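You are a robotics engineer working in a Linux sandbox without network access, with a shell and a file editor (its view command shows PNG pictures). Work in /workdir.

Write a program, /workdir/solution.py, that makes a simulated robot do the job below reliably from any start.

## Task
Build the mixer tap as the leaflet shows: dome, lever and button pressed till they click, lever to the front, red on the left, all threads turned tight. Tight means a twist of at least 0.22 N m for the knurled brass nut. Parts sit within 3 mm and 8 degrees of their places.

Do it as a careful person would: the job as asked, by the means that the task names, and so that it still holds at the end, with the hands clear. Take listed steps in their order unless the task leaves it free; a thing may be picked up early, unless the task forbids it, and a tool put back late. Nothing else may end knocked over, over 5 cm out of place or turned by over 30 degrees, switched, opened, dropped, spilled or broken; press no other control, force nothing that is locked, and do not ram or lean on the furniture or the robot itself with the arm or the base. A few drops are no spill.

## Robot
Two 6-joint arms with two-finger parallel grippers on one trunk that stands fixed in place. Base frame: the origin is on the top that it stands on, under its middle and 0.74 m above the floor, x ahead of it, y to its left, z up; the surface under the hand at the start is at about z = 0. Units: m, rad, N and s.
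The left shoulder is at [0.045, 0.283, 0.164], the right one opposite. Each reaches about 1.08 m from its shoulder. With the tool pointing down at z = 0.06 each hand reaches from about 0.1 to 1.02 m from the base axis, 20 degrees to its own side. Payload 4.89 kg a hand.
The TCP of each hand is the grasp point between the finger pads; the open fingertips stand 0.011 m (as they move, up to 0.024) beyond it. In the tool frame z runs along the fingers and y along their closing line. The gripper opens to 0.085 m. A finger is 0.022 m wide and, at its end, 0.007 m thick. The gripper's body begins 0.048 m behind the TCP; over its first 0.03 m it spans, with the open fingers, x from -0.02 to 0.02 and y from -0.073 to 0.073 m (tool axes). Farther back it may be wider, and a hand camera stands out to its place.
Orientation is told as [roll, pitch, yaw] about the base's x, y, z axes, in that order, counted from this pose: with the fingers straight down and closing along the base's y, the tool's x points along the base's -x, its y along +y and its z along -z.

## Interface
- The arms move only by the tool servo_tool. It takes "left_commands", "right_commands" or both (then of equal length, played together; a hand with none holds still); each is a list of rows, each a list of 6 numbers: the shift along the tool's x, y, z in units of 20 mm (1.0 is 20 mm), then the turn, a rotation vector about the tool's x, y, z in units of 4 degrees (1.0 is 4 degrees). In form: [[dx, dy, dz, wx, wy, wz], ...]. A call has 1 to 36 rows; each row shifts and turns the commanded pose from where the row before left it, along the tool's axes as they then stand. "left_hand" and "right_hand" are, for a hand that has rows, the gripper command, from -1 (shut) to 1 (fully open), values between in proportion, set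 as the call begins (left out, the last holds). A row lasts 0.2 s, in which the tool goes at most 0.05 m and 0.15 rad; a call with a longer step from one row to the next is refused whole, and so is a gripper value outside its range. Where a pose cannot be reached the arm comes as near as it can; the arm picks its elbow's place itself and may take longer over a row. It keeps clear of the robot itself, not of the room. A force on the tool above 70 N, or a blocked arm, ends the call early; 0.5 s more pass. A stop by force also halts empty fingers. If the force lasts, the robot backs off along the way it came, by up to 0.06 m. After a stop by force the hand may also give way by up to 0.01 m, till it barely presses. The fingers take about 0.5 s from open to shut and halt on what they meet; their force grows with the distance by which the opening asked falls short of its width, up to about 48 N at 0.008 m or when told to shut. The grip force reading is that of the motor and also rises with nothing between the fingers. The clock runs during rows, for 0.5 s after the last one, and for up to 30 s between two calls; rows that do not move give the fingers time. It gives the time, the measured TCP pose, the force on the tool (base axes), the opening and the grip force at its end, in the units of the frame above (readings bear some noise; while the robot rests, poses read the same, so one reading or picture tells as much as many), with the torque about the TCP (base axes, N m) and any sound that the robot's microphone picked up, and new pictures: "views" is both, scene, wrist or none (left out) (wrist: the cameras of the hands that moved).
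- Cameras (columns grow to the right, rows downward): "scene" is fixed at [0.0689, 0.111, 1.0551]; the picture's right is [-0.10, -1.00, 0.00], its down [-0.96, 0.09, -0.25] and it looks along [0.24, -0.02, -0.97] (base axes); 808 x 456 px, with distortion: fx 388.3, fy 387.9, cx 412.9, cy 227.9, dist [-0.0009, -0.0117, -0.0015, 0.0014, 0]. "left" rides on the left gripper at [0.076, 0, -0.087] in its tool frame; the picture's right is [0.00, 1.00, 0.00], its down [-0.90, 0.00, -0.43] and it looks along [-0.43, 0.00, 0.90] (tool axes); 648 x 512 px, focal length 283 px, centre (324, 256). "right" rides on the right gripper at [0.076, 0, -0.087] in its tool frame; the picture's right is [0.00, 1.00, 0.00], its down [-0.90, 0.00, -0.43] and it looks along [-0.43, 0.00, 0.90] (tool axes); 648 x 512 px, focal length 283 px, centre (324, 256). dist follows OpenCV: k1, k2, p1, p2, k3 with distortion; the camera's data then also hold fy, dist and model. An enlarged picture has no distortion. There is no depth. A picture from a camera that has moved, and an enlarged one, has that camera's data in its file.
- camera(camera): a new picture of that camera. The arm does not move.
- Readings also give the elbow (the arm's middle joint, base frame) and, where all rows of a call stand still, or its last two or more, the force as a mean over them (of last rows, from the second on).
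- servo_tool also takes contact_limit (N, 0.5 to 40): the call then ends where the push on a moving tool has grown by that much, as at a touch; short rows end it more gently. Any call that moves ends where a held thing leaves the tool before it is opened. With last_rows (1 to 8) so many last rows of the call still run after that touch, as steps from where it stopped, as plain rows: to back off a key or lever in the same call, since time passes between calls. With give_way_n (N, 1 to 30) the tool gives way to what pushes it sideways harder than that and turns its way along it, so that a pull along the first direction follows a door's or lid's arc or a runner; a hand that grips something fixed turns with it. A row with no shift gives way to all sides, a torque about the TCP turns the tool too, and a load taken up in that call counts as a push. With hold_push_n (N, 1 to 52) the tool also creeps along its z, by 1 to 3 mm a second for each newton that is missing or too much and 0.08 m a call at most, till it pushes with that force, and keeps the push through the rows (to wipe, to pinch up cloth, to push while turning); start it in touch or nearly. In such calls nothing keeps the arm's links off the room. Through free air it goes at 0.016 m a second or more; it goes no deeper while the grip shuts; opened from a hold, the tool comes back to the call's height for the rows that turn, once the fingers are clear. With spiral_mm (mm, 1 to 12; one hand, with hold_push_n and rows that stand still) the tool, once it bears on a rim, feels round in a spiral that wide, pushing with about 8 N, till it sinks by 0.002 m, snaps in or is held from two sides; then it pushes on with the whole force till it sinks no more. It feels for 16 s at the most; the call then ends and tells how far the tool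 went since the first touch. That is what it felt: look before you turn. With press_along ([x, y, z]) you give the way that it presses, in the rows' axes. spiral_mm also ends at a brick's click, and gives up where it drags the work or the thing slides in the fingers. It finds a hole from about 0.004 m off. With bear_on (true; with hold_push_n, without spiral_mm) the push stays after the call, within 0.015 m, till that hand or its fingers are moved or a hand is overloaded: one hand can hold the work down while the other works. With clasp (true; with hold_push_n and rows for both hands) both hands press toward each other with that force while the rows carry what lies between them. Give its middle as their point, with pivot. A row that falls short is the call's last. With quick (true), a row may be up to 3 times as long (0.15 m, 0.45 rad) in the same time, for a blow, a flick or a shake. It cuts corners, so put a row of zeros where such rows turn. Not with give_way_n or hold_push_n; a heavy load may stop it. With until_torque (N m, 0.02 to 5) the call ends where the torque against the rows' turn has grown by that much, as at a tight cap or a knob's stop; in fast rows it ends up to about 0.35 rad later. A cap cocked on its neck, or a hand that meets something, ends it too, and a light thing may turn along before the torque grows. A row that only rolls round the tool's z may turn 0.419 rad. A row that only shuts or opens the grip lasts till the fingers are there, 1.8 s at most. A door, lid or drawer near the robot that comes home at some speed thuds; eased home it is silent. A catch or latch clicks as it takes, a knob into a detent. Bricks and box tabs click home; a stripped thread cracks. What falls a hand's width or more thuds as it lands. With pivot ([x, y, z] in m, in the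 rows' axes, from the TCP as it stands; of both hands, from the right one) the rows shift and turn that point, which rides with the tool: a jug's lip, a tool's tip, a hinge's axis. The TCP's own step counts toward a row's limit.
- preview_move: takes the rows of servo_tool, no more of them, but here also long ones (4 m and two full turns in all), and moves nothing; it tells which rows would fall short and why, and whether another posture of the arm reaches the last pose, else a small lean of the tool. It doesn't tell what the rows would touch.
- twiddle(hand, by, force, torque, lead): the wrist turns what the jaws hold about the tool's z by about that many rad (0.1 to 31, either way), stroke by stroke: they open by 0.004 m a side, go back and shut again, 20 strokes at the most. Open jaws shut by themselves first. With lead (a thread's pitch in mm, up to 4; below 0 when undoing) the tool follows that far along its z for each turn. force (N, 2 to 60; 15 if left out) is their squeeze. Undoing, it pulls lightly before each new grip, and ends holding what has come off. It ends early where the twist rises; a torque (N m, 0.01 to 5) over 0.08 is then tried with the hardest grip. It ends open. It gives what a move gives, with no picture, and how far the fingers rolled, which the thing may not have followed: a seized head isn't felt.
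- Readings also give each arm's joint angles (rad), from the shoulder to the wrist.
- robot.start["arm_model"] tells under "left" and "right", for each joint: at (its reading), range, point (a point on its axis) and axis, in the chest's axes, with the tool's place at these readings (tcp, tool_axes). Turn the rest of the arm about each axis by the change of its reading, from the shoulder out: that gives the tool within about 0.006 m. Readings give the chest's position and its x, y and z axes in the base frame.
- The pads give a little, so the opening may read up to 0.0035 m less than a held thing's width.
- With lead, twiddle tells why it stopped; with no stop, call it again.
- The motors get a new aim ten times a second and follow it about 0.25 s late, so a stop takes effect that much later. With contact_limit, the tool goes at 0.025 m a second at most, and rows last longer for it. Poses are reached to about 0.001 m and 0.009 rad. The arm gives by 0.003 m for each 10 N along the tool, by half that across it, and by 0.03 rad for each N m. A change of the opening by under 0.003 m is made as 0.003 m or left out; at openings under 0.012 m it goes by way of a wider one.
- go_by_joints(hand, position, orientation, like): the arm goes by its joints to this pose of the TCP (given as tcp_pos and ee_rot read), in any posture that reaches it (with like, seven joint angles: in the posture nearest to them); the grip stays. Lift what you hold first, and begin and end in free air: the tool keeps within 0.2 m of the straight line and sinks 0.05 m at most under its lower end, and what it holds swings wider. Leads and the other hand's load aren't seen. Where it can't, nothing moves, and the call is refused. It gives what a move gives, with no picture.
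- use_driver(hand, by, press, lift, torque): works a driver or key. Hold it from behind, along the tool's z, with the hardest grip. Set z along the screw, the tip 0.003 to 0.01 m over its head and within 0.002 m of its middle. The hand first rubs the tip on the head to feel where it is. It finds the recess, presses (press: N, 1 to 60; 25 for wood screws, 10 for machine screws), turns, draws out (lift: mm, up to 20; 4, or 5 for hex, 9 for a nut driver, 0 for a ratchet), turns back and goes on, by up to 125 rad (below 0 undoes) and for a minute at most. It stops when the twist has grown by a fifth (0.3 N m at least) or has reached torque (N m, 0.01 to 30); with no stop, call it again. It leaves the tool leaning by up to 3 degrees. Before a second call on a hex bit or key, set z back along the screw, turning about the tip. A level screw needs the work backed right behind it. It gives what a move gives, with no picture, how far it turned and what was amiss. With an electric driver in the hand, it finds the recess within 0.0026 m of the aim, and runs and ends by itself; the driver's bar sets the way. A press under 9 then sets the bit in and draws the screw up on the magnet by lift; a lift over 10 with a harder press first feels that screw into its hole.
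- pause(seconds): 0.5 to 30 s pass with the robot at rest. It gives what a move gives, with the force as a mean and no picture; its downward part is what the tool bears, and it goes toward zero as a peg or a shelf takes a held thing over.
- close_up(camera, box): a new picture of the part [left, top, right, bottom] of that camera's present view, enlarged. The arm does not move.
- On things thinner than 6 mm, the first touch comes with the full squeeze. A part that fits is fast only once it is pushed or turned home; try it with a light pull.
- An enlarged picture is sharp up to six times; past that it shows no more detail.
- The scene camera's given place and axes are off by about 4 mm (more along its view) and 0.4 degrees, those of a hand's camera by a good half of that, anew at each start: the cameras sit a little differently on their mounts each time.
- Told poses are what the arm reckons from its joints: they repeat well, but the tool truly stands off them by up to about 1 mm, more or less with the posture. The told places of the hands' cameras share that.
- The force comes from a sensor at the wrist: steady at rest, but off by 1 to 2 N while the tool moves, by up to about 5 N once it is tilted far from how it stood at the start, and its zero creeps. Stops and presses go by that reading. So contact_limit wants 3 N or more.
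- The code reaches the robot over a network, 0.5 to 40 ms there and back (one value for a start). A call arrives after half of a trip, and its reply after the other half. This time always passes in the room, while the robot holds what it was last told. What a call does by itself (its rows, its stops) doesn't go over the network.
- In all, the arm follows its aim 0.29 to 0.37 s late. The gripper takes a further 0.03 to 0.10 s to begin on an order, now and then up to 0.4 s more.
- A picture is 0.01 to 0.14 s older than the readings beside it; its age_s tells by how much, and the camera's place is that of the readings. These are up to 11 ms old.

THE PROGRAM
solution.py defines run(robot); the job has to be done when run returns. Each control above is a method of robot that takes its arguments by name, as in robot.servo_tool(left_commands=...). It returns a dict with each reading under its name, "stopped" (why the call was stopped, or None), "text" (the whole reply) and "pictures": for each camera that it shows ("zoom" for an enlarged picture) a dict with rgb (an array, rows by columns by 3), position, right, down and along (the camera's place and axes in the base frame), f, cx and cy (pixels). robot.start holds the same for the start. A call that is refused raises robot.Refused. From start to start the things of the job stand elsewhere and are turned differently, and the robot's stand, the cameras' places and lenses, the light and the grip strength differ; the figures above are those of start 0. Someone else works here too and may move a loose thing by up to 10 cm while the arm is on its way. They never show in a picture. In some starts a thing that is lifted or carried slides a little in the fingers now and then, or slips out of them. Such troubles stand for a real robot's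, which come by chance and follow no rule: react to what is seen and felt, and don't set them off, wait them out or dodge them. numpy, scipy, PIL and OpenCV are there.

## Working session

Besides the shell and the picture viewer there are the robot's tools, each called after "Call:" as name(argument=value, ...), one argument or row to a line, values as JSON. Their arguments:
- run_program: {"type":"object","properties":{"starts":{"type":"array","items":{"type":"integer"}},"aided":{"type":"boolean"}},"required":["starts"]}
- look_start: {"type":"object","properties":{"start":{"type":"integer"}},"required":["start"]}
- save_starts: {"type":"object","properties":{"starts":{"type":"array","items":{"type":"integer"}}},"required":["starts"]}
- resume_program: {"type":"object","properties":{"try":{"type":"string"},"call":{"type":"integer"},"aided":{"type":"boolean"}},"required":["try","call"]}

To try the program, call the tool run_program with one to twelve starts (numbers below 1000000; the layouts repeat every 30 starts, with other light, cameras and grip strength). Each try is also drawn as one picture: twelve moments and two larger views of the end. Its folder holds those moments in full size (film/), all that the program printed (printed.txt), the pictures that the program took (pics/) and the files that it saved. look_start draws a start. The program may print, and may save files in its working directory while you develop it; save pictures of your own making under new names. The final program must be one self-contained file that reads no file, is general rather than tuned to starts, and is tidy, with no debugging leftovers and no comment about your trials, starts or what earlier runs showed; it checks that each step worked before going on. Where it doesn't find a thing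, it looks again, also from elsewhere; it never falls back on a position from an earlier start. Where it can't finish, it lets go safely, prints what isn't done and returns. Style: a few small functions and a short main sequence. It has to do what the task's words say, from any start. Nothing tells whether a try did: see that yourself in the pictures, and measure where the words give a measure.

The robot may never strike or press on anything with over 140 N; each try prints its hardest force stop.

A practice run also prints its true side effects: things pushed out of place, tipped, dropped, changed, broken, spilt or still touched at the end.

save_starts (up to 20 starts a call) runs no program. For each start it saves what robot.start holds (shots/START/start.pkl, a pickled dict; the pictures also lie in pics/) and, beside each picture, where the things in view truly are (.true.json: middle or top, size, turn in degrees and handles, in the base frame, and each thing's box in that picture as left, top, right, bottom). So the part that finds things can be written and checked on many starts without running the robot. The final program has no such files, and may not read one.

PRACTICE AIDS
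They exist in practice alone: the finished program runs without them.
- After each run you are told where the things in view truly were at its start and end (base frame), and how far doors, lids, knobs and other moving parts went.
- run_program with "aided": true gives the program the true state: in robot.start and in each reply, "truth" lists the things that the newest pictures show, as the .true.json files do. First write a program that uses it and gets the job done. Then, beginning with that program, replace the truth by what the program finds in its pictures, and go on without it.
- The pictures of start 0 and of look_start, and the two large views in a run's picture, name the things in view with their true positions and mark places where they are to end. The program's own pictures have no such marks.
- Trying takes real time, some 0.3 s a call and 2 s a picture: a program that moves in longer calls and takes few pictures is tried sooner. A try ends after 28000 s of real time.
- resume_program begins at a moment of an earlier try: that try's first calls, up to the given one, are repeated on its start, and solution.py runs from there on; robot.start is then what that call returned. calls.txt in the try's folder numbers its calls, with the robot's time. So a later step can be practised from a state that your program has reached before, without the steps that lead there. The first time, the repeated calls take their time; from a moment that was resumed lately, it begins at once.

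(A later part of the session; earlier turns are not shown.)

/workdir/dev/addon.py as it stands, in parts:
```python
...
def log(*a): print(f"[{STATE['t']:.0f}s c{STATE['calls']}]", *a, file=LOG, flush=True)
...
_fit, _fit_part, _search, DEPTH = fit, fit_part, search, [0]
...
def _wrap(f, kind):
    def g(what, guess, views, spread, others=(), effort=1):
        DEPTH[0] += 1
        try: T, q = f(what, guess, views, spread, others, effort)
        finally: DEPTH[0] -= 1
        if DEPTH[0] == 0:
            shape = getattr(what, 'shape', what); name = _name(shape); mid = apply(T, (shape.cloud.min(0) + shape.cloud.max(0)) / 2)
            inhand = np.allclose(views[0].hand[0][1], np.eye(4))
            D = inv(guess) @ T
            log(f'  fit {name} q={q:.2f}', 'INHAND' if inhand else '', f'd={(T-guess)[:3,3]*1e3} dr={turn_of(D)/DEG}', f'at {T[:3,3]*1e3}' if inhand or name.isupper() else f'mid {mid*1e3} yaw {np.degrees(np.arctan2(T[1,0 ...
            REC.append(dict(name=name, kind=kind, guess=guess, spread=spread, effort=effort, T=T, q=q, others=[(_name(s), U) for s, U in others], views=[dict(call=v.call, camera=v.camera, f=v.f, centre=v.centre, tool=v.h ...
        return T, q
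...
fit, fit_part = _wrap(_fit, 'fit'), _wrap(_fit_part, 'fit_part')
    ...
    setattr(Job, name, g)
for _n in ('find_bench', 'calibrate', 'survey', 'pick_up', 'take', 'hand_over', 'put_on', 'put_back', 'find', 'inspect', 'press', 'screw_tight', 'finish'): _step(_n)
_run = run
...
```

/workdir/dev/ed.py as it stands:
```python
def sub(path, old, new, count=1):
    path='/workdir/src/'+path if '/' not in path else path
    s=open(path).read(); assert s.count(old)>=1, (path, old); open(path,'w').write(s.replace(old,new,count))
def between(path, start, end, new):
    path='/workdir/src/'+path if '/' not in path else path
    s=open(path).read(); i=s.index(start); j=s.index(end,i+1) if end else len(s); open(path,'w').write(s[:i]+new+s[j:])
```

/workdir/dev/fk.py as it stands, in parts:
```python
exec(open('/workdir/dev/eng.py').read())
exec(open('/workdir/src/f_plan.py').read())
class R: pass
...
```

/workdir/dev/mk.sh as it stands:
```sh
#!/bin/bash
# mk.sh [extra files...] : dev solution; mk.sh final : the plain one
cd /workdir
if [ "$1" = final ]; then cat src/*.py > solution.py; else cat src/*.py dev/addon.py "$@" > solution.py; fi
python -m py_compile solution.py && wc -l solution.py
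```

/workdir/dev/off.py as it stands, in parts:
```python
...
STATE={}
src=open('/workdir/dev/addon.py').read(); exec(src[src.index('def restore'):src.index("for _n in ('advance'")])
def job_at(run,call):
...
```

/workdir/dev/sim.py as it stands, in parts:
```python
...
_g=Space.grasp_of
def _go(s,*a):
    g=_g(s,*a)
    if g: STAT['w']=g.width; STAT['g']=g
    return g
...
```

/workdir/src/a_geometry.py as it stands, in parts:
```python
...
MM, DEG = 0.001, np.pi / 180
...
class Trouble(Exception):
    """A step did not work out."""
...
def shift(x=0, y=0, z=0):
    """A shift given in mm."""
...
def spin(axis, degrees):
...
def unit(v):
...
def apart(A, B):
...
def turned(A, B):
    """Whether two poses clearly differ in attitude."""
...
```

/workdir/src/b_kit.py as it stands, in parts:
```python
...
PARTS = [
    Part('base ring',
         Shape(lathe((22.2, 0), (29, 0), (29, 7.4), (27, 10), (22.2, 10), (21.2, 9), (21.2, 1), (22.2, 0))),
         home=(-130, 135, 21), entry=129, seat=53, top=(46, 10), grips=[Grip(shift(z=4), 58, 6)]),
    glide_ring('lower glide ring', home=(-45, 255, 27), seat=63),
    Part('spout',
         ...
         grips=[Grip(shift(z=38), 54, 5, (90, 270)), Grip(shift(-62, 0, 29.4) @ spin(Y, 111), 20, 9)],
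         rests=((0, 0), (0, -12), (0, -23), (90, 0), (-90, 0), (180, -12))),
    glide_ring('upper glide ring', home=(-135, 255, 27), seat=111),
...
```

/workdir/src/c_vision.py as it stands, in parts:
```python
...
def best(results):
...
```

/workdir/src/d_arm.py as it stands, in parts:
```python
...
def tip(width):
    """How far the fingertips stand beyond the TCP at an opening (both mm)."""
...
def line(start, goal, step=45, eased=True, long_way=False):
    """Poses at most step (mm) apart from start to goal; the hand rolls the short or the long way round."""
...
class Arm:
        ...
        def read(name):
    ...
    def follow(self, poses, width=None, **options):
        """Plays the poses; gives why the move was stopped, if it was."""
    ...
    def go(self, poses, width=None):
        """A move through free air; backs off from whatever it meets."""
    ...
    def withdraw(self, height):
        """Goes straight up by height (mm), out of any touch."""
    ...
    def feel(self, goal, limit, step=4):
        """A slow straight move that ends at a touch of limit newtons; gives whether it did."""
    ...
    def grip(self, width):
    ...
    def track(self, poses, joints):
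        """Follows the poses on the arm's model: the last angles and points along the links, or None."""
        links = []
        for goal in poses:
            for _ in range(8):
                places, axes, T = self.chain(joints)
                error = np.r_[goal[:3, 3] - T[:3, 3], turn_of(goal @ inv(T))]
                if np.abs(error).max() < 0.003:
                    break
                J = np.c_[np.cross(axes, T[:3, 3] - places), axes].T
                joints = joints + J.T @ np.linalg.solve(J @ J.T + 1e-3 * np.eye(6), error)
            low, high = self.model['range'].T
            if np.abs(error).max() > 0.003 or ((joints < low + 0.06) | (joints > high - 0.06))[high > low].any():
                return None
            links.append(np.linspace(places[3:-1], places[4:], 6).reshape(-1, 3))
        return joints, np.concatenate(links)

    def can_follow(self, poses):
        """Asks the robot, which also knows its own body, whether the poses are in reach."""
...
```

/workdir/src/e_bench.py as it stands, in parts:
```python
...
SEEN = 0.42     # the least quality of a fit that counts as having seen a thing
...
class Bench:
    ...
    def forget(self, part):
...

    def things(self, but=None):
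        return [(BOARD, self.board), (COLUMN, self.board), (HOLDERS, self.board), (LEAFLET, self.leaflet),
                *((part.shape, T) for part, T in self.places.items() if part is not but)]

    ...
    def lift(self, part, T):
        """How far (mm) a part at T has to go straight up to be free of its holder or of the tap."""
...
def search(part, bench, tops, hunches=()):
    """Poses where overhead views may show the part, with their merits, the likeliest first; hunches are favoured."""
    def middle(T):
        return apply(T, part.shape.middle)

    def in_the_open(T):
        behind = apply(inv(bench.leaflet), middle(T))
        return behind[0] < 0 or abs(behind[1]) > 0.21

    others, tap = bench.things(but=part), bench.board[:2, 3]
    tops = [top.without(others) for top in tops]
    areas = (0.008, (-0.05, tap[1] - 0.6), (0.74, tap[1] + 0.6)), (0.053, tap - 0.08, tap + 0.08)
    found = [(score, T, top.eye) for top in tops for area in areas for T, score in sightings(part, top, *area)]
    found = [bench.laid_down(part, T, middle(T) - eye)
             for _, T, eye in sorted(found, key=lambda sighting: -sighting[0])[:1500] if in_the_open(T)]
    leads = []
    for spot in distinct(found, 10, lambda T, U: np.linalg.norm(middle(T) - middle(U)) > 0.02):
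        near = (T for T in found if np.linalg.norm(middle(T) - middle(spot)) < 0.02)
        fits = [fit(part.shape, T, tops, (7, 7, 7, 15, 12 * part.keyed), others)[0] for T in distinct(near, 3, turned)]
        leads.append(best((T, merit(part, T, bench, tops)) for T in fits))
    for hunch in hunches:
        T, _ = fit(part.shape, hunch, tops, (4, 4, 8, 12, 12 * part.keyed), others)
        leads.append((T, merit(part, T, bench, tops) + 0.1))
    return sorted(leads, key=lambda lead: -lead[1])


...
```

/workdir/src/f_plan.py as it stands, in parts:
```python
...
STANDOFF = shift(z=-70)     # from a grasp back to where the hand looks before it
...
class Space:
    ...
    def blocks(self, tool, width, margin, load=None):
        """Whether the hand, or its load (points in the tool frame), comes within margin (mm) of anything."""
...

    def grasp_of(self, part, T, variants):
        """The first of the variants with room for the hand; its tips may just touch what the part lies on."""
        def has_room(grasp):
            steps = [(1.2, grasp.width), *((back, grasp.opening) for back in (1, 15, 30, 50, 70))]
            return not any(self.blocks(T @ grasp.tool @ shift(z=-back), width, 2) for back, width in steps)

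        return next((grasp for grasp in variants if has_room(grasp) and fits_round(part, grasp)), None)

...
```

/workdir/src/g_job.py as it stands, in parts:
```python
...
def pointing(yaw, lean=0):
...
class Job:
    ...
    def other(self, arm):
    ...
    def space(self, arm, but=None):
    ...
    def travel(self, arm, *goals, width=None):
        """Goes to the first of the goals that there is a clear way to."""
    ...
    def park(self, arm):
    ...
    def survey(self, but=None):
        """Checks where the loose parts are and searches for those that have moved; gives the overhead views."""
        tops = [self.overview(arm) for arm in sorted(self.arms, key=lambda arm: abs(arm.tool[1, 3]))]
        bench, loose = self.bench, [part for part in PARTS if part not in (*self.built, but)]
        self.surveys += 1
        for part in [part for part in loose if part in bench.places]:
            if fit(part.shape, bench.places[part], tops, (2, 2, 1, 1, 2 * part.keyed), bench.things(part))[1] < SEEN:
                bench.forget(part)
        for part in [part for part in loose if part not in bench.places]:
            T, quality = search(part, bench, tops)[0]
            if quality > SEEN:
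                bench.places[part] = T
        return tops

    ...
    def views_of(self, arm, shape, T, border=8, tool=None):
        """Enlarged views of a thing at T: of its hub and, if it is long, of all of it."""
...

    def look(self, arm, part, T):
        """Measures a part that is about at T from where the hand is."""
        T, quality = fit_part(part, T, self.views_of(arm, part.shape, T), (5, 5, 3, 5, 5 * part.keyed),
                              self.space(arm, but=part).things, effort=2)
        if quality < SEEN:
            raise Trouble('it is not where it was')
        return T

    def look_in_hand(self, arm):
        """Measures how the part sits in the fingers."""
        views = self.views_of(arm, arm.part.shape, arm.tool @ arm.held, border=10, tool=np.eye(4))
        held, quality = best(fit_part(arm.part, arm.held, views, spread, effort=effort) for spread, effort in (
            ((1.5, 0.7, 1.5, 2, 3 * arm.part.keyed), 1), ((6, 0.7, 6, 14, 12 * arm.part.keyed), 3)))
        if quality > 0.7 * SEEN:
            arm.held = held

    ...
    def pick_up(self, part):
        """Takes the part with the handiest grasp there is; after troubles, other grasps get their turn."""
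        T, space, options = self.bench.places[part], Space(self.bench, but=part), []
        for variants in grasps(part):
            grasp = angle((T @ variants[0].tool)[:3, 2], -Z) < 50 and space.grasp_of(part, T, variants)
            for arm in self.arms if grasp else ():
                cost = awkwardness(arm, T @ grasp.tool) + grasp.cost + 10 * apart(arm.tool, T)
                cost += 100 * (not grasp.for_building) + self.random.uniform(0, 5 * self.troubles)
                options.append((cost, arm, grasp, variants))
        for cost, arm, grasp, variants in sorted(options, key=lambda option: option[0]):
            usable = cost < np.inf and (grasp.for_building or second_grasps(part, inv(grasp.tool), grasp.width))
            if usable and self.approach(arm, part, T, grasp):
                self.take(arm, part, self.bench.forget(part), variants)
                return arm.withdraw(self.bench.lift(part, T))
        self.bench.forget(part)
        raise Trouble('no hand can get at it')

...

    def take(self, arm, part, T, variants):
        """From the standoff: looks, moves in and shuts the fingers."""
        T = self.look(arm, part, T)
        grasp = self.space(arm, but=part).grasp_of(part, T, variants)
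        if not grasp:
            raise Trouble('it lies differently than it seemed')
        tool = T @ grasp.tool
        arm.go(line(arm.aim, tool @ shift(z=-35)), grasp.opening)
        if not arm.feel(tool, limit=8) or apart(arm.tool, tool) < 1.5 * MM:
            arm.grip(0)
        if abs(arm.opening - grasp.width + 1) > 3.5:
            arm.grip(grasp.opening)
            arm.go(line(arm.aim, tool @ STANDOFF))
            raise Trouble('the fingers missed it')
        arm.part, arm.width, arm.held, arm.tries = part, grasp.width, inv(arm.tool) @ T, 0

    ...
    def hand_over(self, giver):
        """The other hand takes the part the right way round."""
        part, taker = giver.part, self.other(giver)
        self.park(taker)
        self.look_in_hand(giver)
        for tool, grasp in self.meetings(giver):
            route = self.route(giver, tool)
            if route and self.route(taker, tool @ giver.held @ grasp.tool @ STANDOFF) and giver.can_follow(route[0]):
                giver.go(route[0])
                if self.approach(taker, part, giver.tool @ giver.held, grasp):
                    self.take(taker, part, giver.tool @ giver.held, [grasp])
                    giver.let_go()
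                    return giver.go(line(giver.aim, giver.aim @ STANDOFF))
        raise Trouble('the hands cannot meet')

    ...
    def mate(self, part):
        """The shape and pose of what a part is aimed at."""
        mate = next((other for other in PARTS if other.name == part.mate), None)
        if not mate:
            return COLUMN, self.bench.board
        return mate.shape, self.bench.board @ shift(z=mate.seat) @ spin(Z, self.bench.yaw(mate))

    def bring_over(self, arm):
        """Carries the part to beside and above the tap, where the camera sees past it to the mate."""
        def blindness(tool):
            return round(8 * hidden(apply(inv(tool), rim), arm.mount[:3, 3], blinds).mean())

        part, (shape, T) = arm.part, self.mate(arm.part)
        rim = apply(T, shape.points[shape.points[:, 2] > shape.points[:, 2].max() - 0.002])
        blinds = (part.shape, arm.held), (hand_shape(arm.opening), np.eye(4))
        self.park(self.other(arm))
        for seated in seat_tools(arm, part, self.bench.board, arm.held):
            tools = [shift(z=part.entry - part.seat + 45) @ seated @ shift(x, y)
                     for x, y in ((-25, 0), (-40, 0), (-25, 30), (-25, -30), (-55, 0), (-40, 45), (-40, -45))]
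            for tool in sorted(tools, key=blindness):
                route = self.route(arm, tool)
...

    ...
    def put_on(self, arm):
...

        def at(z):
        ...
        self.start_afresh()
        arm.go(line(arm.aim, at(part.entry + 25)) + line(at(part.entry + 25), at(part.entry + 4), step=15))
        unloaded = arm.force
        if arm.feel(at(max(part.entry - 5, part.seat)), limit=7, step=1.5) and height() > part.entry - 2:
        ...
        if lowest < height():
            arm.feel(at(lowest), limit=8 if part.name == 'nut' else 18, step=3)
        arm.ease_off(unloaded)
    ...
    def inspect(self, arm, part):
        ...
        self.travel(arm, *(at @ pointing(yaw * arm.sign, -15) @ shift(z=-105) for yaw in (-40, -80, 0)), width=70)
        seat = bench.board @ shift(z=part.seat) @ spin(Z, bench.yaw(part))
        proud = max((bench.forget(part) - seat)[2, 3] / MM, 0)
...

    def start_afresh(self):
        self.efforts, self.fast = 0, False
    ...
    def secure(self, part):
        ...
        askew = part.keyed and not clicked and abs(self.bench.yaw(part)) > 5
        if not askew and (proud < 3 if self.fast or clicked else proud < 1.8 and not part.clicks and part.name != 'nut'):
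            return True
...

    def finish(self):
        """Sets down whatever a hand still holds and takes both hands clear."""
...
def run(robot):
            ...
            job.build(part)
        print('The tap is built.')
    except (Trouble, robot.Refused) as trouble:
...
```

```bash
cd /workdir; ls runs | tail -8; grep -h "search cartridge\|search button\|search spout" runs/024_*/log.txt | cut -c1-150 | head -50; grep -n "DROP button" -A14 runs/024_start6/log.txt | grep -v "pics \['top" | cut -c1-200 | head -30
```

```text
023_start8
023_start9
024_start0
024_start10
024_start11
024_start2
024_start6
024_start8
[74s c57]   search spout mid [432.2 212.2  39. ] yaw 92 tilt 14 0.67/1 0.67/1 0.66/7 0.64/8 0.56/108 0.53/36 0.53/24 TRUE [432. 213.  38.] yaw 92 tilt
[74s c57]   search cartridge mid [745.2 451.8  29.9] yaw 54 tilt 62 0.86/699 0.62/2 0.19/18 0.15/315 0.11/194 0.08/463 0.07/668 TRUE [156.  76.  46.] 
[127s c87]   search cartridge mid [154.7  76.2  46.3] yaw -15 tilt 1 0.62/1 0.32/189 0.30/17 0.16/19 0.11/185 0.10/209 0.10/307 TRUE [156.  76.  46.] 
[74s c57]   search cartridge mid [476.7  -7.6  17.8] yaw 90 tilt 88 0.72/4 0.34/424 0.24/36 0.17/285 0.13/351 0.12/291 0.04/202 TRUE [477.  -4.  17.] 
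[282s c188]   search spout mid [293.   71.7  68.8] yaw 1 tilt 23 0.75/0 0.75/0 0.73/3 0.63/55 0.58/88 0.58/110 0.55/50 TRUE [293.  72.  69.] yaw 1 til
[366s c231]   search spout mid [213.5 -60.4  37.2] yaw -20 tilt 98 0.77/4 0.43/694 0.26/162 0.15/141 0.14/392 0.13/120 0.13/127 TRUE [214. -58.  40.] 
[575s c362]   search cartridge mid [476.3  -7.4  17.4] yaw 90 tilt 88 0.83/4 0.73/3 0.73/4 0.21/37 0.19/294 0.18/338 0.16/371 TRUE [477.  -4.  17.] ya
[637s c391]   search cartridge mid [476.8  -6.8  15.6] yaw 98 tilt 88 0.89/3 0.66/4 0.30/294 0.24/34 0.17/230 0.13/336 0.13/290 TRUE [477.  -4.  17.] 
[701s c422]   search cartridge mid [477.8  -6.6  13.1] yaw 100 tilt 89 0.99/5 0.79/4 0.38/20 0.20/489 0.16/47 0.15/479 0.14/180 TRUE [477.  -4.  17.] 
[779s c455]   search cartridge mid [474.3  -6.5  19.4] yaw 105 tilt 89 0.98/4 0.71/7 0.70/7 0.31/37 0.20/298 0.17/356 0.17/211 TRUE [477.  -4.  17.] y
[843s c486]   search cartridge mid [477.   -6.5  15.4] yaw 105 tilt 87 0.94/3 0.70/4 0.51/28 0.25/36 0.21/295 0.18/352 0.16/291 TRUE [477.  -4.  17.] 
[909s c517]   search cartridge mid [477.1  -6.7  14.9] yaw 109 tilt 89 0.98/3 0.76/4 0.75/4 0.75/4 0.20/492 0.19/39 0.08/288 TRUE [477.  -4.  17.] yaw
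[975s c548]   search cartridge mid [477.3  -6.4  14.6] yaw 104 tilt 88 1.00/3 0.76/4 0.57/27 0.26/222 0.22/357 0.20/294 0.17/35 TRUE [477.  -4.  17.] 
[1042s c579]   search cartridge mid [476.8  -6.3  15.6] yaw 100 tilt 88 0.90/3 0.67/3 0.29/293 0.26/416 0.23/35 0.17/209 0.14/290 TRUE [477.  -4.  17.
[1147s c630]   search cartridge mid [337.6  81.6  68.9] yaw 178 tilt 109 0.52/3 0.52/3 0.36/23 0.20/49 0.18/365 0.18/365 0.16/171 TRUE [335.  81.  70.
[73s c57]   search cartridge mid [751.1 460.1  17.3] yaw 60 tilt 90 0.83/857 0.71/3 0.30/36 0.25/12 0.23/852 0.21/216 0.16/250 TRUE [ 211. -205.   46.
[112s c87]   search cartridge mid [ 208.9 -204.3   48.3] yaw -12 tilt 1 0.63/3 0.35/19 0.31/333 0.22/297 0.21/293 0.18/247 0.17/287 TRUE [ 211. -205. 
[112s c87]   search button mid [-23.5 -16.4  13.9] yaw -165 tilt 79 0.29/416 0.26/425 0.21/14 0.14/934 0.11/369 0.10/656 0.09/714 TRUE [ 255. -325.   
[234s c155]   search button mid [ 255.6 -324.5   29.9] yaw -8 tilt 20 0.70/1 0.41/315 0.31/390 0.27/407 0.15/333 0.13/324 0.04/190 TRUE [ 255. -325.  
[324s c214]   search spout mid [ 313.2 -179.2   38.3] yaw 4 tilt 110 0.74/3 0.28/401 0.26/117 0.16/131 0.14/468 0.14/143 0.13/636 TRUE [ 312. -177.   
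[473s c288]   search button mid [-22.4 -17.3  14.8] yaw -169 tilt 80 0.27/414 0.27/445 0.19/426 0.15/416 0.13/361 0.08/925 0.06/888 TRUE [ 255. -325. 
[581s c348]   search button mid [ 255.8 -326.4   28. ] yaw 0 tilt 10 0.58/2 0.39/347 0.27/397 0.21/142 0.10/232 0.03/690 0.02/806 TRUE [ 255. -325.   
[581s c348]   search cartridge mid [ 127.2 -219.8   25.1] yaw -78 tilt 89 0.29/9 0.27/10 0.20/223 0.17/452 0.17/129 0.14/171 0.05/190 TRUE [ 126. -225
[909s c492]   search button mid [-13.6   7.1  10.6] yaw -176 tilt 82 0.29/428 0.24/422 0.21/13 0.14/245 0.13/404 0.12/368 0.10/932 TRUE [ 255. -325.  
[1024s c561]   search button mid [ 256.  -322.9   32.9] yaw 6 tilt 20 0.74/5 0.34/309 0.25/356 0.23/334 0.15/409 0.13/419 0.11/235 TRUE [ 255. -325.  
[1139s c632]   search button mid [ 255.7 -322.4   27.4] yaw 0 tilt 176 0.48/3 0.48/6 0.30/8 0.14/912 0.08/509 0.08/189 0.06/747 TRUE [ 255. -325.   29
[76s c57]   search cartridge mid [229.5  76.7  43.7] yaw -19 tilt 2 0.83/2 0.22/186 0.14/314 0.09/174 0.08/168 0.06/418 0.04/583 TRUE [230.  76.  46.]
[357s c242]   search spout mid [375.3 197.3  43.3] yaw -9 tilt 24 0.70/4 0.70/4 0.58/3 0.55/132 0.54/132 0.53/111 0.52/45 TRUE [373. 197.  47.] yaw -9
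[76s c57]   search spout mid [ 134.9 -130.6   31.4] yaw 74 tilt 23 0.78/2 0.78/2 0.78/2 0.60/42 0.58/132 0.57/131 0.54/129 TRUE [ 134. -132.   32.] ya
[76s c57]   search cartridge mid [182.8  22.7  47.1] yaw 25 tilt 1 0.62/3 0.41/712 0.09/189 0.03/369 0.03/167 0.02/173 0.02/549 TRUE [185.  24.  46.] 
[76s c57]   search button mid [674.7 451.8   9.2] yaw -122 tilt 96 0.14/866 0.03/240 0.00/793 0.00/524 0.00/855 0.00/536 0.00/524 TRUE [ 205. -275.   
[162s c107]   search button mid [739.8 427.1   7.3] yaw 30 tilt 91 0.30/883 0.28/347 0.27/378 0.25/962 0.23/350 0.11/302 0.00/273 TRUE [ 205. -275.   
[258s c168]   search button mid [ 187.4 -122.    24.1] yaw 158 tilt 113 0.38/154 0.27/297 0.10/694 0.02/763 -0.00/749 -0.03/190 -0.04/651 TRUE [ 205. 
[258s c168]   search spout mid [756.1 360.7  28.9] yaw -137 tilt 89 0.32/724 0.29/121 0.25/444 0.21/361 0.18/349 0.17/462 0.16/132 TRUE [ 222. -128.  
[752s c298]   search button mid [ 500.2 -322.1    9. ] yaw 91 tilt 70 0.22/300 0.16/864 0.13/622 0.03/216 0.02/548 0.00/759 0.00/852 TRUE [ 205. -275.
[752s c298]   search spout mid [ 217.5 -129.3   51.5] yaw -3 tilt 32 0.35/12 0.23/120 0.19/413 0.18/136 0.16/365 0.14/617 0.14/648 TRUE [ 222. -128.  
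[899s c374]   search button mid [738.8 413.2   6.6] yaw 171 tilt 100 0.40/871 0.27/348 0.22/351 0.21/382 0.21/949 0.10/630 0.03/130 TRUE [ 205. -275. 
[1018s c432]   search button mid [292.2  -0.2  58.1] yaw -119 tilt 96 0.47/290 0.31/714 0.26/300 0.22/908 0.12/698 0.12/698 0.01/621 TRUE [ 205. -275.
[1018s c432]   search cartridge mid [286.7  22.8  71.2] yaw 150 tilt 90 0.82/1 0.41/21 0.22/493 0.20/28 0.16/211 0.06/343 0.05/493 TRUE [287.  22.  71
[1182s c504]   search button mid [ 357.8 -234.1   19.6] yaw 104 tilt 104 0.25/158 0.12/866 0.12/623 0.01/239 0.00/758 0.00/757 0.00/852 TRUE [ 205. -2
[1450s c602]   search button mid [ 639.5 -329.    10.4] yaw 117 tilt 103 0.80/438 0.25/946 0.22/381 0.16/501 0.14/606 0.08/304 0.05/677 TRUE [ 205. -2
[1556s c672]   search button mid [704.5 468.9  10.5] yaw -169 tilt 61 0.19/896 0.15/290 0.14/699 0.13/764 0.11/697 -0.01/213 -0.02/626 TRUE [ 205. -27
[1658s c735]   search button mid [ 205.2 -269.5   24.5] yaw -2 tilt 11 0.19/7 0.14/864 0.10/438 0.03/215 0.01/684 0.00/759 0.00/795 TRUE [ 205. -275. 
[2049s c870]   search button mid [306.3   4.6  58.9] yaw 2 tilt 103 0.52/2 0.47/597 0.24/350 0.22/658 0.16/608 0.07/398 0.01/489 TRUE [307.   4.  61.]
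[2103s c897]   search button mid [307.4   4.5  57.6] yaw -46 tilt 50 0.81/3 0.24/388 0.21/296 0.12/515 0.11/500 0.02/512 -0.01/455 TRUE [307.   4.  61
[2169s c926]   search button mid [305.9   6.5  68.2] yaw -40 tilt 51 0.46/8 0.11/581 0.09/403 0.03/541 0.00/498 0.00/534 0.00/609 TRUE [307.   4.  61.
[2230s c955]   search button mid [306.4   6.3  59.8] yaw -28 tilt 63 0.49/3 0.44/1 0.27/344 0.27/348 0.17/637 0.11/373 0.05/302 TRUE [307.   4.  61.] 
[2296s c984]   search button mid [308.1   4.2  54.5] yaw -47 tilt 49 0.76/7 0.57/6 0.28/394 0.10/495 0.05/299 0.02/577 -0.01/511 TRUE [307.   4.  61.]
[2359s c1013]   search button mid [306.3   4.8  59.3] yaw -42 tilt 51 0.60/2 0.13/578 0.09/397 0.02/473 0.02/513 0.01/525 0.00/576 TRUE [307.   4.  61
[73s c57]   search cartridge mid [  92.  -163.5   45.9] yaw 19 tilt 1 0.70/3 0.49/7 0.15/155 0.15/277 0.09/142 0.06/242 0.05/79 TRUE [  95. -162.   46
421:[2038s c850] DROP button at [355.1 -10.1 238.1]
422-[2038s c850]   TROUBLE in put_on it slipped out of the fingers
423-[2038s c850] find button
424-[2038s c850] survey
425-[2049s c870]   search button mid [306.3   4.6  58.9] yaw 2 tilt 103 0.52/2 0.47/597 0.24/350 0.22/658 0.16/608 0.07/398 0.01/489 TRUE [307.   4.  61.] yaw -66 tilt 45 4s
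426-[2069s c877]   identify button q=0.69 mid [306.4   4.2  60.4] yaw -55 tilt 45 TRUE [307.   4.  61.] yaw -66 tilt 45 [873, 877] 14s
427-[2069s c877] FIND ok button mid [306.4   4.2  60.4] yaw -55 tilt 45 true tilt 45
428-[2069s c877] pick_up button
429-[2069s c877]   TROUBLE in pick_up no hand can get at it
430-[2069s c877] find button
431-[2069s c877] survey
432-[2103s c897]   search button mid [307.4   4.5  57.6] yaw -46 tilt 50 0.81/3 0.24/388 0.21/296 0.12/515 0.11/500 0.02/512 -0.01/455 TRUE [307.   4.  61.] yaw -66 tilt 45 7s
433-[2130s c906]   identify button q=0.67 mid [306.3   4.4  60.6] yaw -55 tilt 45 TRUE [307.   4.  61.] yaw -66 tilt 45 [902, 906] 17s
434-[2130s c906] FIND ok button mid [306.3   4.4  60.6] yaw -55 tilt 45 true tilt 45
435-[2130s c906] pick_up button
```

```bash
cd /workdir; grep -n "c81[0-9]\]" runs/024_start10/log.txt | head -3 | cut -c1-100; awk '/c81[5-9]\]/{f=1} f' runs/024_start10/log.txt | grep -v "pics \['top" | cut -c1-210 | head -40
```

```text
464:[1580s c811]     servo_tool {'contact_limit': 8} [496.6 -14.7  39.2] F [-0.4, 0.6, 1.6] w 69.3 [
465:[1582s c812]   -> held [-4.67  0.06 20.07] r[-23.35 -30.53  72.51] w 56.7 lean 9
466:[1583s c813] put_on right
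[1587s c816]   fit dome q=0.77 INHAND d=[ 0.13 -0.08  0.  ] dr=[-0.69 -0.07  0.  ] at [-4.54 -0.02 20.07] pics [816]
[1587s c816]   fit dome q=0.77 INHAND d=[ 0.13 -0.09  0.  ] dr=[-0.7  -0.08 -0.  ] at [-4.54 -0.03 20.07] pics [816]
[1587s c817]   fit nut q=0.74  d=[-0.38 -0.83 -0.63] dr=[0.14 0.23 0.07] mid [335.    18.85 124.42] yaw -89.6 tilt 0.3 TRUE [335.  19. 125.] yaw 89 tilt 0 pics [817]
[1591s c818]     servo_tool {} [349.5  31.6 163.3] F [5.8, 19.6, 5.7] w 62.3 ['stopped in row 5 (right hand): the held thing left the tool; the commanded pose is now the measured one']
[1591s c819]   TROUBLE in put_on the right arm did not get there (stopped in row 5 (right hand): the held thing left the tool; the commanded pose is now the measured one)
[1591s c819] put_on right
[1593s c822]   fit dome q=0.25 INHAND d=[-2.32  0.41 -2.73] dr=[ 1.71 -2.2   0.  ] at [-6.86  0.38 17.34] pics [822]
[1593s c822]   fit dome q=0.40 INHAND d=[-0.05 -0.36 -8.35] dr=[ 4.23 -3.65 -0.  ] at [-4.59 -0.38 11.72] pics [822]
[1593s c823]   fit nut q=0.73  d=[-0.54 -0.32 -0.76] dr=[-0.09 -0.01 -0.9 ] mid [334.86  19.39 124.28] yaw -90.6 tilt 0.1 TRUE [335.  20. 125.] yaw 88 tilt 0 pics [823]
[1597s c825]     servo_tool {'contact_limit': 7} [338.9  20.3 149.3] F [-1.8, -0.2, 0.0] w 58.4 ["stopped in row 4 (right hand): the force on the tool changed by as much as was asked; the commanded pose now lie
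[1602s c826]     servo_tool {'hold_push_n': 10, 'spiral_mm': 3} [338.7  23.4 136.9] F [-1.8, 0.4, 2.2] w 58.4 ['the right tool went since the first touch: [-0.0005, 0.0026, -0.0125]', 'stopped in row 6 (right h
[1605s c829] inspect right dome
[1610s c832]   fit dome q=0.30  d=[-0.06  1.35  2.05] dr=[ 2.66 -1.12 -0.  ] mid [334.7   20.98 131.27] yaw -60.1 tilt 2.9 TRUE [335.  24. 139.] yaw 68 tilt 16 pics [832]
[1610s c832]   fit dome q=0.32  d=[-0.54  1.15  0.68] dr=[ 2.4  -1.13  0.  ] mid [334.26  20.81 131.91] yaw -60.1 tilt 2.7 TRUE [335.  24. 139.] yaw 68 tilt 16 pics [832]
[1610s c832]   fit dome q=0.31  d=[-0.64  1.12 -1.2 ] dr=[ 2.36 -1.05  0.  ] mid [334.18  20.77 132.03] yaw -60.1 tilt 2.6 TRUE [335.  24. 139.] yaw 68 tilt 16 pics [832]
[1610s c832]   fit dome q=0.32  d=[1.43 1.44 0.62] dr=[ 0.94 -1.32 -0.  ] mid [336.5   21.3  135.85] yaw -60.1 tilt 1.6 TRUE [335.  24. 139.] yaw 68 tilt 16 pics [832]
[1610s c832]   fit dome q=0.32  d=[ 0.57  0.38 -0.03] dr=[-0.84 -1.14  0.  ] mid [336.    20.4  137.21] yaw -60.1 tilt 1.4 TRUE [335.  24. 139.] yaw 68 tilt 16 pics [832]
[1610s c832]   fit dome q=0.32  d=[-1.53 -1.2   0.57] dr=[-0.51  0.2   0.  ] mid [333.98  18.52 139.81] yaw -60.1 tilt 0.5 TRUE [335.  24. 139.] yaw 68 tilt 16 pics [832]
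[1610s c832]   TROUBLE in inspect it does not sit on the tap
[1610s c832] find dome
[1610s c832] cpu 578
```

```bash
cd /workdir; ls runs/024_start6/top*.png | head -4; ls runs/024_start0/top*.png | head -3; python - <<'E'
import cv2,numpy as np,glob
a=sorted(glob.glob('/workdir/runs/024_start6/top*.png'),key=lambda f:int(f.split('top')[-1][:-4]))[:2]+sorted(glob.glob('/workdir/runs/024_start0/top*.png'),key=lambda f:int(f.split('top')[-1][:-4]))[:2]
ims=[cv2.resize(cv2.imread(f),None,fx=.45,fy=.45,interpolation=cv2.INTER_AREA) for f in a]
cv2.imwrite('/tmp/m.png',np.hstack(ims))
E
```

```text
runs/024_start6/top1007.png
runs/024_start6/top101.png
runs/024_start6/top151.png
runs/024_start6/top162.png
runs/024_start0/top197.png
runs/024_start0/top208.png
runs/024_start0/top40.png
```

View /tmp/m.png

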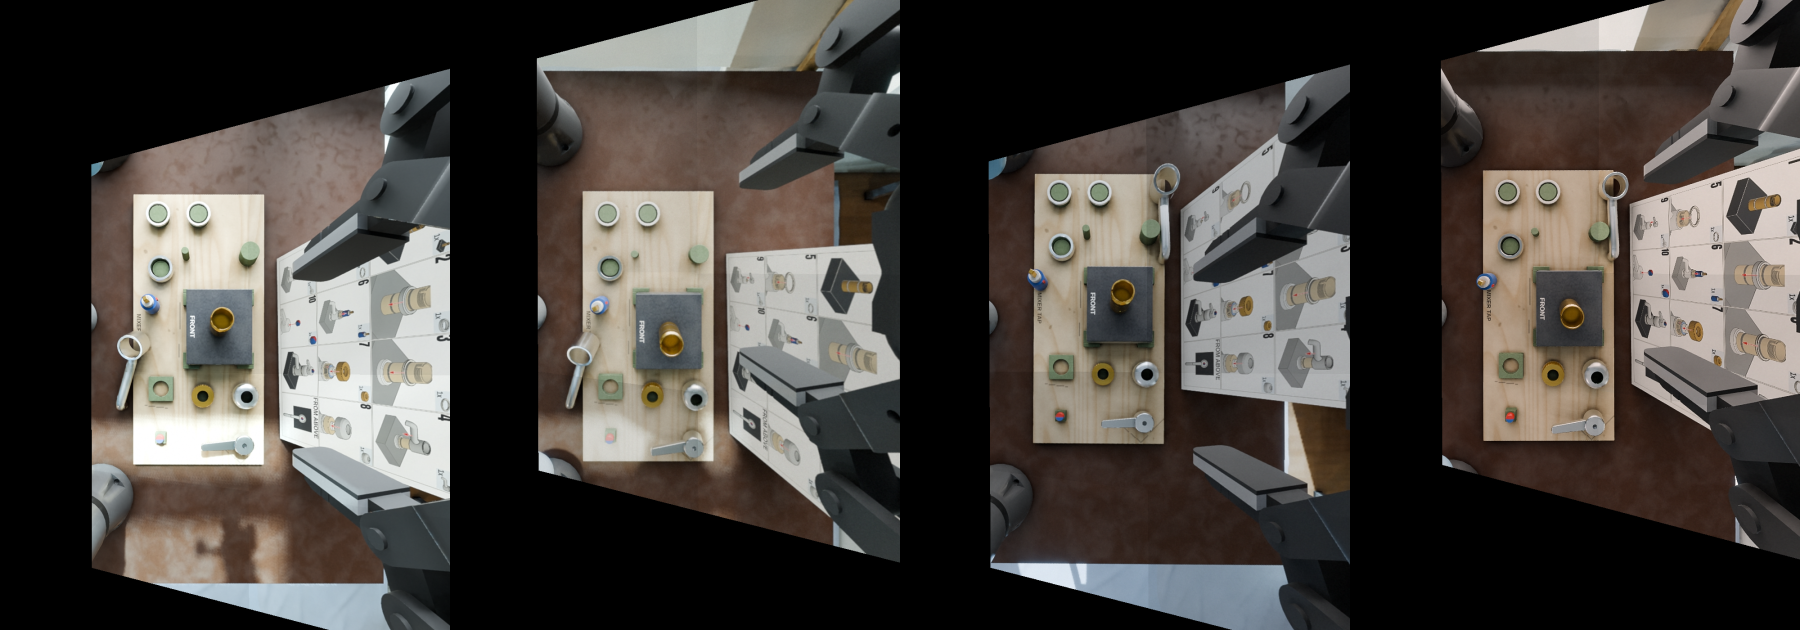

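```bash
cd /workdir; cp -r src dev/src_v24; cat > /tmp/e.py <<'E'
exec(open('/workdir/dev/ed.py').read())
sub('b_kit.py',"rests=((0, 0), (0, -12), (0, -23), (90, 0), (-90, 0), (180, -12))),","rests=((0, 0), (0, -12), (0, -23), (88, 0), (-88, 0), (108, 0), (-108, 0), (180, -12))),")
s=open('/workdir/src/b_kit.py').read(); open('/workdir/src/b_kit.py','w').write(s+"SPOUT, NUT = PARTS[2], PARTS[5]\n")
sub('d_arm.py',"""        links = []
        for goal in poses:""","""        low, high = self.model['range'].T
        links, free = [], high <= low
        low, high = np.minimum(low + 0.06, joints - 0.02), np.maximum(high - 0.06, joints + 0.02)
        for goal in poses:""")
sub('d_arm.py',"""            low, high = self.model['range'].T
            if np.abs(error).max() > 0.003 or ((joints < low + 0.06) | (joints > high - 0.06))[high > low].any():
""","""            if np.abs(error).max() > 0.003 or not (free | (low < joints) & (joints < high)).all():
""")
sub('e_bench.py',"(0.74, tap[1] + 0.6))","(0.7, tap[1] + 0.6))")
sub('f_plan.py',"def grasp_of(self, part, T, variants):","def grasp_of(self, part, T, variants, margin=2):")
sub('f_plan.py',"""            steps = [(1.2, grasp.width), *((back, grasp.opening) for back in (1, 15, 30, 50, 70))]
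            return not any(self.blocks(T @ grasp.tool @ shift(z=-back), width, 2) for back, width in steps)""",
"""            steps = [(1.2, grasp.width), *((back, grasp.opening) for back in (1, 15, 30, 50, 70))]
            return not any(self.blocks(T @ grasp.tool @ shift(z=-back), width, margin) for back, width in steps)""")
sub('g_job.py',"""        self.surveys += 1
        for part in""","""        self.surveys += 1
        if SPOUT in self.built:
            bench.places[SPOUT], _ = best(fit(SPOUT.shape, bench.seat(SPOUT, yaw), tops, (1, 1, 1, 0, 3), bench.things(SPOUT))
                                          for yaw in range(-120, 121, 5))
        for part in""")
sub('g_job.py',"""            T, quality = search(part, bench, tops)[0]
            if quality > SEEN:
                bench.places[part] = T
""","""            T, quality = search(part, bench, tops, [bench.former[part]])[0]
            if quality > 1.2 * SEEN:
                bench.places[part], _ = fit_part(part, T, tops, (1, 1, 1, 2, 2 * part.keyed), bench.things())
""")
sub('e_bench.py',"""    def things(self, but=None):""","""    def seat(self, part, yaw=0):
        return self.board @ shift(z=part.seat) @ spin(Z, yaw)

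    def things(self, but=None):""")
sub('g_job.py',"self.bench.board @ shift(z=mate.seat) @ spin(Z, self.bench.yaw(mate))","self.bench.seat(mate, self.bench.yaw(mate))")
sub('g_job.py',"seat = bench.board @ shift(z=part.seat) @ spin(Z, bench.yaw(part))","seat = bench.seat(part, bench.yaw(part))")
between('g_job.py',"    def look(self, arm, part, T):","    def look_in_hand",'''    def look(self, arm, part, T):
        """Measures a part that is about at T from where the hand is; looks once more if it is well off."""
        for _ in range(2):
            guess, others = T, self.space(arm, but=part).things
            T, quality = fit_part(part, guess, self.views_of(arm, part.shape, guess), (5, 5, 3, 5, 5 * part.keyed), others, 2)
            if apart(T, guess) < 4 * MM and not turned(T, guess):
                break
        if quality < SEEN:
            raise Trouble('it is not where it was')
        return T

''')
sub('g_job.py',"""                self.take(arm, part, self.bench.forget(part), variants)
                return arm.withdraw(self.bench.lift(part, T))
""","""                self.bench.places[part] = self.look(arm, part, self.bench.forget(part))
                self.take(arm, part, self.bench.places[part], variants)
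                return arm.withdraw(self.bench.lift(part, self.bench.forget(part)))
""")
between('g_job.py',"    def take(self, arm, part, T, variants):","        if not arm.feel(tool, limit=8) or",'''    def take(self, arm, part, T, variants):
        """From the standoff: moves in and shuts the fingers."""
        grasp = self.space(arm, but=part).grasp_of(part, T, variants, margin=1)
        if not grasp or turned(arm.aim, T @ grasp.tool) or not arm.can_follow(line(arm.aim, T @ grasp.tool)):
            raise Trouble('it lies differently than it seemed')
        tool = T @ grasp.tool
        arm.go(line(arm.aim, tool @ shift(z=-35)), grasp.opening)
''')
sub('g_job.py',"self.take(taker, part, giver.tool @ giver.held, [grasp])","self.take(taker, part, self.look(taker, part, giver.tool @ giver.held), [grasp])")
sub('g_job.py',"""            tools = [shift(z=part.entry - part.seat + 45) @ seated @ shift(x, y)
                     for x, y in ((-25, 0), (-40, 0), (-25, 30), (-25, -30), (-55, 0), (-40, 45), (-40, -45))]
""","""            asides = np.array([(-25, 0), (-40, 0), (-25, 30), (-25, -30), (-55, 0), (-40, 45), (-40, -45)])
            tools = [shift(x, y, part.entry - part.seat + 45) @ seated for x, y in asides @ unit(seated[:2, :2].T)]
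""")
sub('g_job.py',"""        arm.go(line(arm.aim, at(part.entry + 25)) + line(at(part.entry + 25), at(part.entry + 4), step=15))
""","""        self.travel(arm, at(part.entry + 25))
        arm.go(line(arm.aim, at(part.entry + 4), step=15))
""")
sub('g_job.py',"    def start_afresh(self):",'''    def swing_to_front(self, part):
        """Takes the spout by its pipe and swivels it till it points to the front."""
        yaw, at = self.bench.yaw(part), shift(-125, 0, 54 + tip(20) - 8)
        for arm, roll, lean in itertools.product(self.arms, (0, 180), (0, -20, 20)):
            way = [self.bench.seat(part, k * yaw) @ at @ pointing(roll, lean) for k in np.linspace(1, 0, 2 + int(abs(yaw) / 3))]
            self.park(self.other(arm))
            route = self.route(arm, way[0] @ STANDOFF, 40)
            if route and arm.can_follow(route[0] + way):
                arm.go(route[0], 40)
                arm.feel(way[0], limit=8)
                arm.grip(0)
                arm.follow(way, contact_limit=25)
                arm.grip(40)
                return arm.go(line(arm.aim, arm.aim @ STANDOFF))

    def start_afresh(self):''')
sub('g_job.py',"    def finish(self):",'''    def check_spout(self):
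        """The spout swivels, so it may have been turned since it went on."""
        for _ in range(4):
            self.survey()
            if abs(self.bench.yaw(SPOUT)) < 4:
                return
            self.swing_to_front(SPOUT)
        raise Trouble('the spout does not point to the front')

    def finish(self):''')
sub('g_job.py',"        print('The tap is built.')","        job.check_spout()\n        print('The tap is built.')")
s=open('/workdir/src/g_job.py').read().replace("part.name == 'nut'","part is NUT").replace("part.name != 'nut'","part is not NUT"); open('/workdir/src/g_job.py','w').write(s)
E
python /tmp/e.py; grep -n "fingers missed" -B6 -A3 src/g_job.py
```

```text
218-        arm.go(line(arm.aim, tool @ shift(z=-35)), grasp.opening)
219-        if not arm.feel(tool, limit=8) or apart(arm.tool, tool) < 1.5 * MM:
220-            arm.grip(0)
221-        if abs(arm.opening - grasp.width + 1) > 3.5:
222-            arm.grip(grasp.opening)
223-            arm.go(line(arm.aim, tool @ STANDOFF))
224:            raise Trouble('the fingers missed it')
225-        arm.part, arm.width, arm.held, arm.tries = part, grasp.width, inv(arm.tool) @ T, 0
226-
227-    def put_back(self, arm):
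```

```bash
cd /workdir; cat > /tmp/e.py <<'E'
exec(open('/workdir/dev/ed.py').read())
sub('g_job.py',"self.bench.lift(part, self.bench.forget(part)))","self.bench.lift(part, T))")
sub('g_job.py',"""        tool = T @ grasp.tool
        arm.go(line(arm.aim, tool @ shift(z=-35)), grasp.opening)
""","""        tool = T @ grasp.tool
        self.bench.places.pop(part, None)
        arm.go(line(arm.aim, tool @ shift(z=-35)), grasp.opening)
""")
sub('g_job.py',"""            route = self.route(arm, way[0] @ STANDOFF, 40)
            if route and arm.can_follow(route[0] + way):
""","""            route, space = self.route(arm, way[0] @ STANDOFF, 40), self.space(arm, but=part)
            if route and not any(space.blocks(T, 40, 3) for T in way) and arm.can_follow(route[0] + way):
""")
sub('/workdir/dev/addon.py',"'screw_tight', 'finish')","'screw_tight', 'swing_to_front', 'check_spout', 'finish')")
sub('/workdir/dev/addon.py',"""    try: T, q = f(what, guess, views, spread, others, effort)""","""    try: T, q = f(what, guess, views, spread, others, effort)""")
sub('/workdir/dev/addon.py',"""        if DEPTH[0] == 0:
            shape""","""        if DEPTH[0] == 0 and (tuple(spread) != (1, 1, 1, 0, 3) or q > 0.5):
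            shape""")
E
python /tmp/e.py
cat > dev/x_swing.py <<'E'
# ---- DEV: turns the spout away before the last check
_check = Job.check_spout
def _turned(self):
    board = self.bench.board
    by = np.random.default_rng(int(self.robot.start['pictures']['left']['rgb'].sum())).choice([-40, -20, -9, 9, 20, 40])
    self.bench.board = board @ spin(Z, by); log('SWING', by)
    try: self.swing_to_front(SPOUT)
    finally: self.bench.board = board
    _check(self)
Job.check_spout = _turned
E
grep -h INHAND runs/023_*/log.txt runs/024_*/log.txt | sed -e 's/.*fit \(.*\) q=\([-0-9.]*\) .*/\1 \2/' | awk '{q=$NF; $NF=""; n[$0]++; a[$0]=a[$0]" "q} END{for(k in a) print k, a[k]}' | python -c "
import sys,re,numpy as np
for l in sys.stdin:
    n=re.match(r'[a-z ]+',l).group(); v=np.array([float(x) for x in l[len(n):].split()]); v=v[:len(v)//2*2].reshape(-1,2).max(1); print(n,len(v),np.percentile(v,[0,10,50,100]).round(2))"
grep -n "_g=Space\|def _go\|Job.look=" dev/sim.py; sed -i 's/def _go(s,\*a):/def _go(s,*a,**k):/; s/g=_g(s,\*a)/g=_g(s,*a,**k)/' dev/sim.py; timeout 500 python /tmp/a.py 8 11 13 0
```

```text
button    9 [0.73 0.75 0.77 0.86]
nut    13 [0.6  0.66 0.72 0.78]
base ring    13 [0.72 0.73 0.78 0.84]
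dome    12 [0.4  0.7  0.77 0.83]
upper glide ring    6 [0.62 0.62 0.68 0.73]
lower glide ring    20 [0.52 0.58 0.64 0.74]
lever    10 [0.57 0.58 0.62 0.66]
cartridge    15 [0.76 0.81 0.9  0.99]
spout    18 [0.54 0.58 0.76 0.85]
20:_g=Space.grasp_of
21:def _go(s,*a):
33:Job.look=lambda s,arm,part,T:T
8 ok out 0.553 r:w58,c0,l0 +16 l:w54,c0,l0 +6 l:w54,c0,l0 l:w54,c6,l12 +5 r:w9,c0,l0 r:w50,c0,l0 r:w57,c0,l0 r:w44,c0,l0 r:w18,c10,l12 64s
11 ok out 0.544 l:w58,c0,l0 +16 l:w54,c0,l0 +6 l:w54,c0,l0 l:w54,c6,l12 +5 r:w9,c0,l0 r:w50,c0,l0 r:w57,c0,l0 r:w44,c0,l0 r:w18,c10,l12 50s
13 ok out 0.503 l:w58,c0,l0 +16 l:w54,c0,l0 +6 l:w54,c0,l0 l:w54,c6,l12 +5 r:w35,c0,l6 l:w9,c10,l27 r:w50,c0,l0 r:w57,c0,l0 r:w44,c0,l0 r:w18,c0,l0 41s
0 ok out 0.507 l:w58,c0,l0 +16 l:w54,c0,l0 +6 l:w54,c0,l0 l:w54,c6,l12 +5 l:w9,c0,l0 r:w50,c0,l0 r:w57,c0,l0 r:w44,c0,l0 r:w18,c0,l0 43s
```

```bash
cd /workdir; cat > /tmp/e.py <<'E'
exec(open('/workdir/dev/ed.py').read())
between('g_job.py',"    def look_in_hand(self, arm):","    # ------------------------------------------------ picking",'''    def look_in_hand(self, arm):
        """Measures how the part sits in the fingers, where it may have slid or tipped."""
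        views, fits = self.views_of(arm, arm.part.shape, arm.tool @ arm.held, border=14, tool=np.eye(4)), []
        for slide, tilt, effort in ((1.5, 2, 1), (6, 14, 3), (12, 35, 5)):
            if len(fits) < 2 or best(fits)[1] < 1.2 * SEEN:
                spread = slide, 0.7, slide, tilt, tilt * arm.part.keyed
                fits.append(fit_part(arm.part, arm.held, views, spread, effort=effort))
        held, quality = best(fits)
        if quality > 0.7 * SEEN:
            arm.held = held

''')
E
python /tmp/e.py; dev/mk.sh dev/x_swing.py
```

```text
1562 solution.py
```

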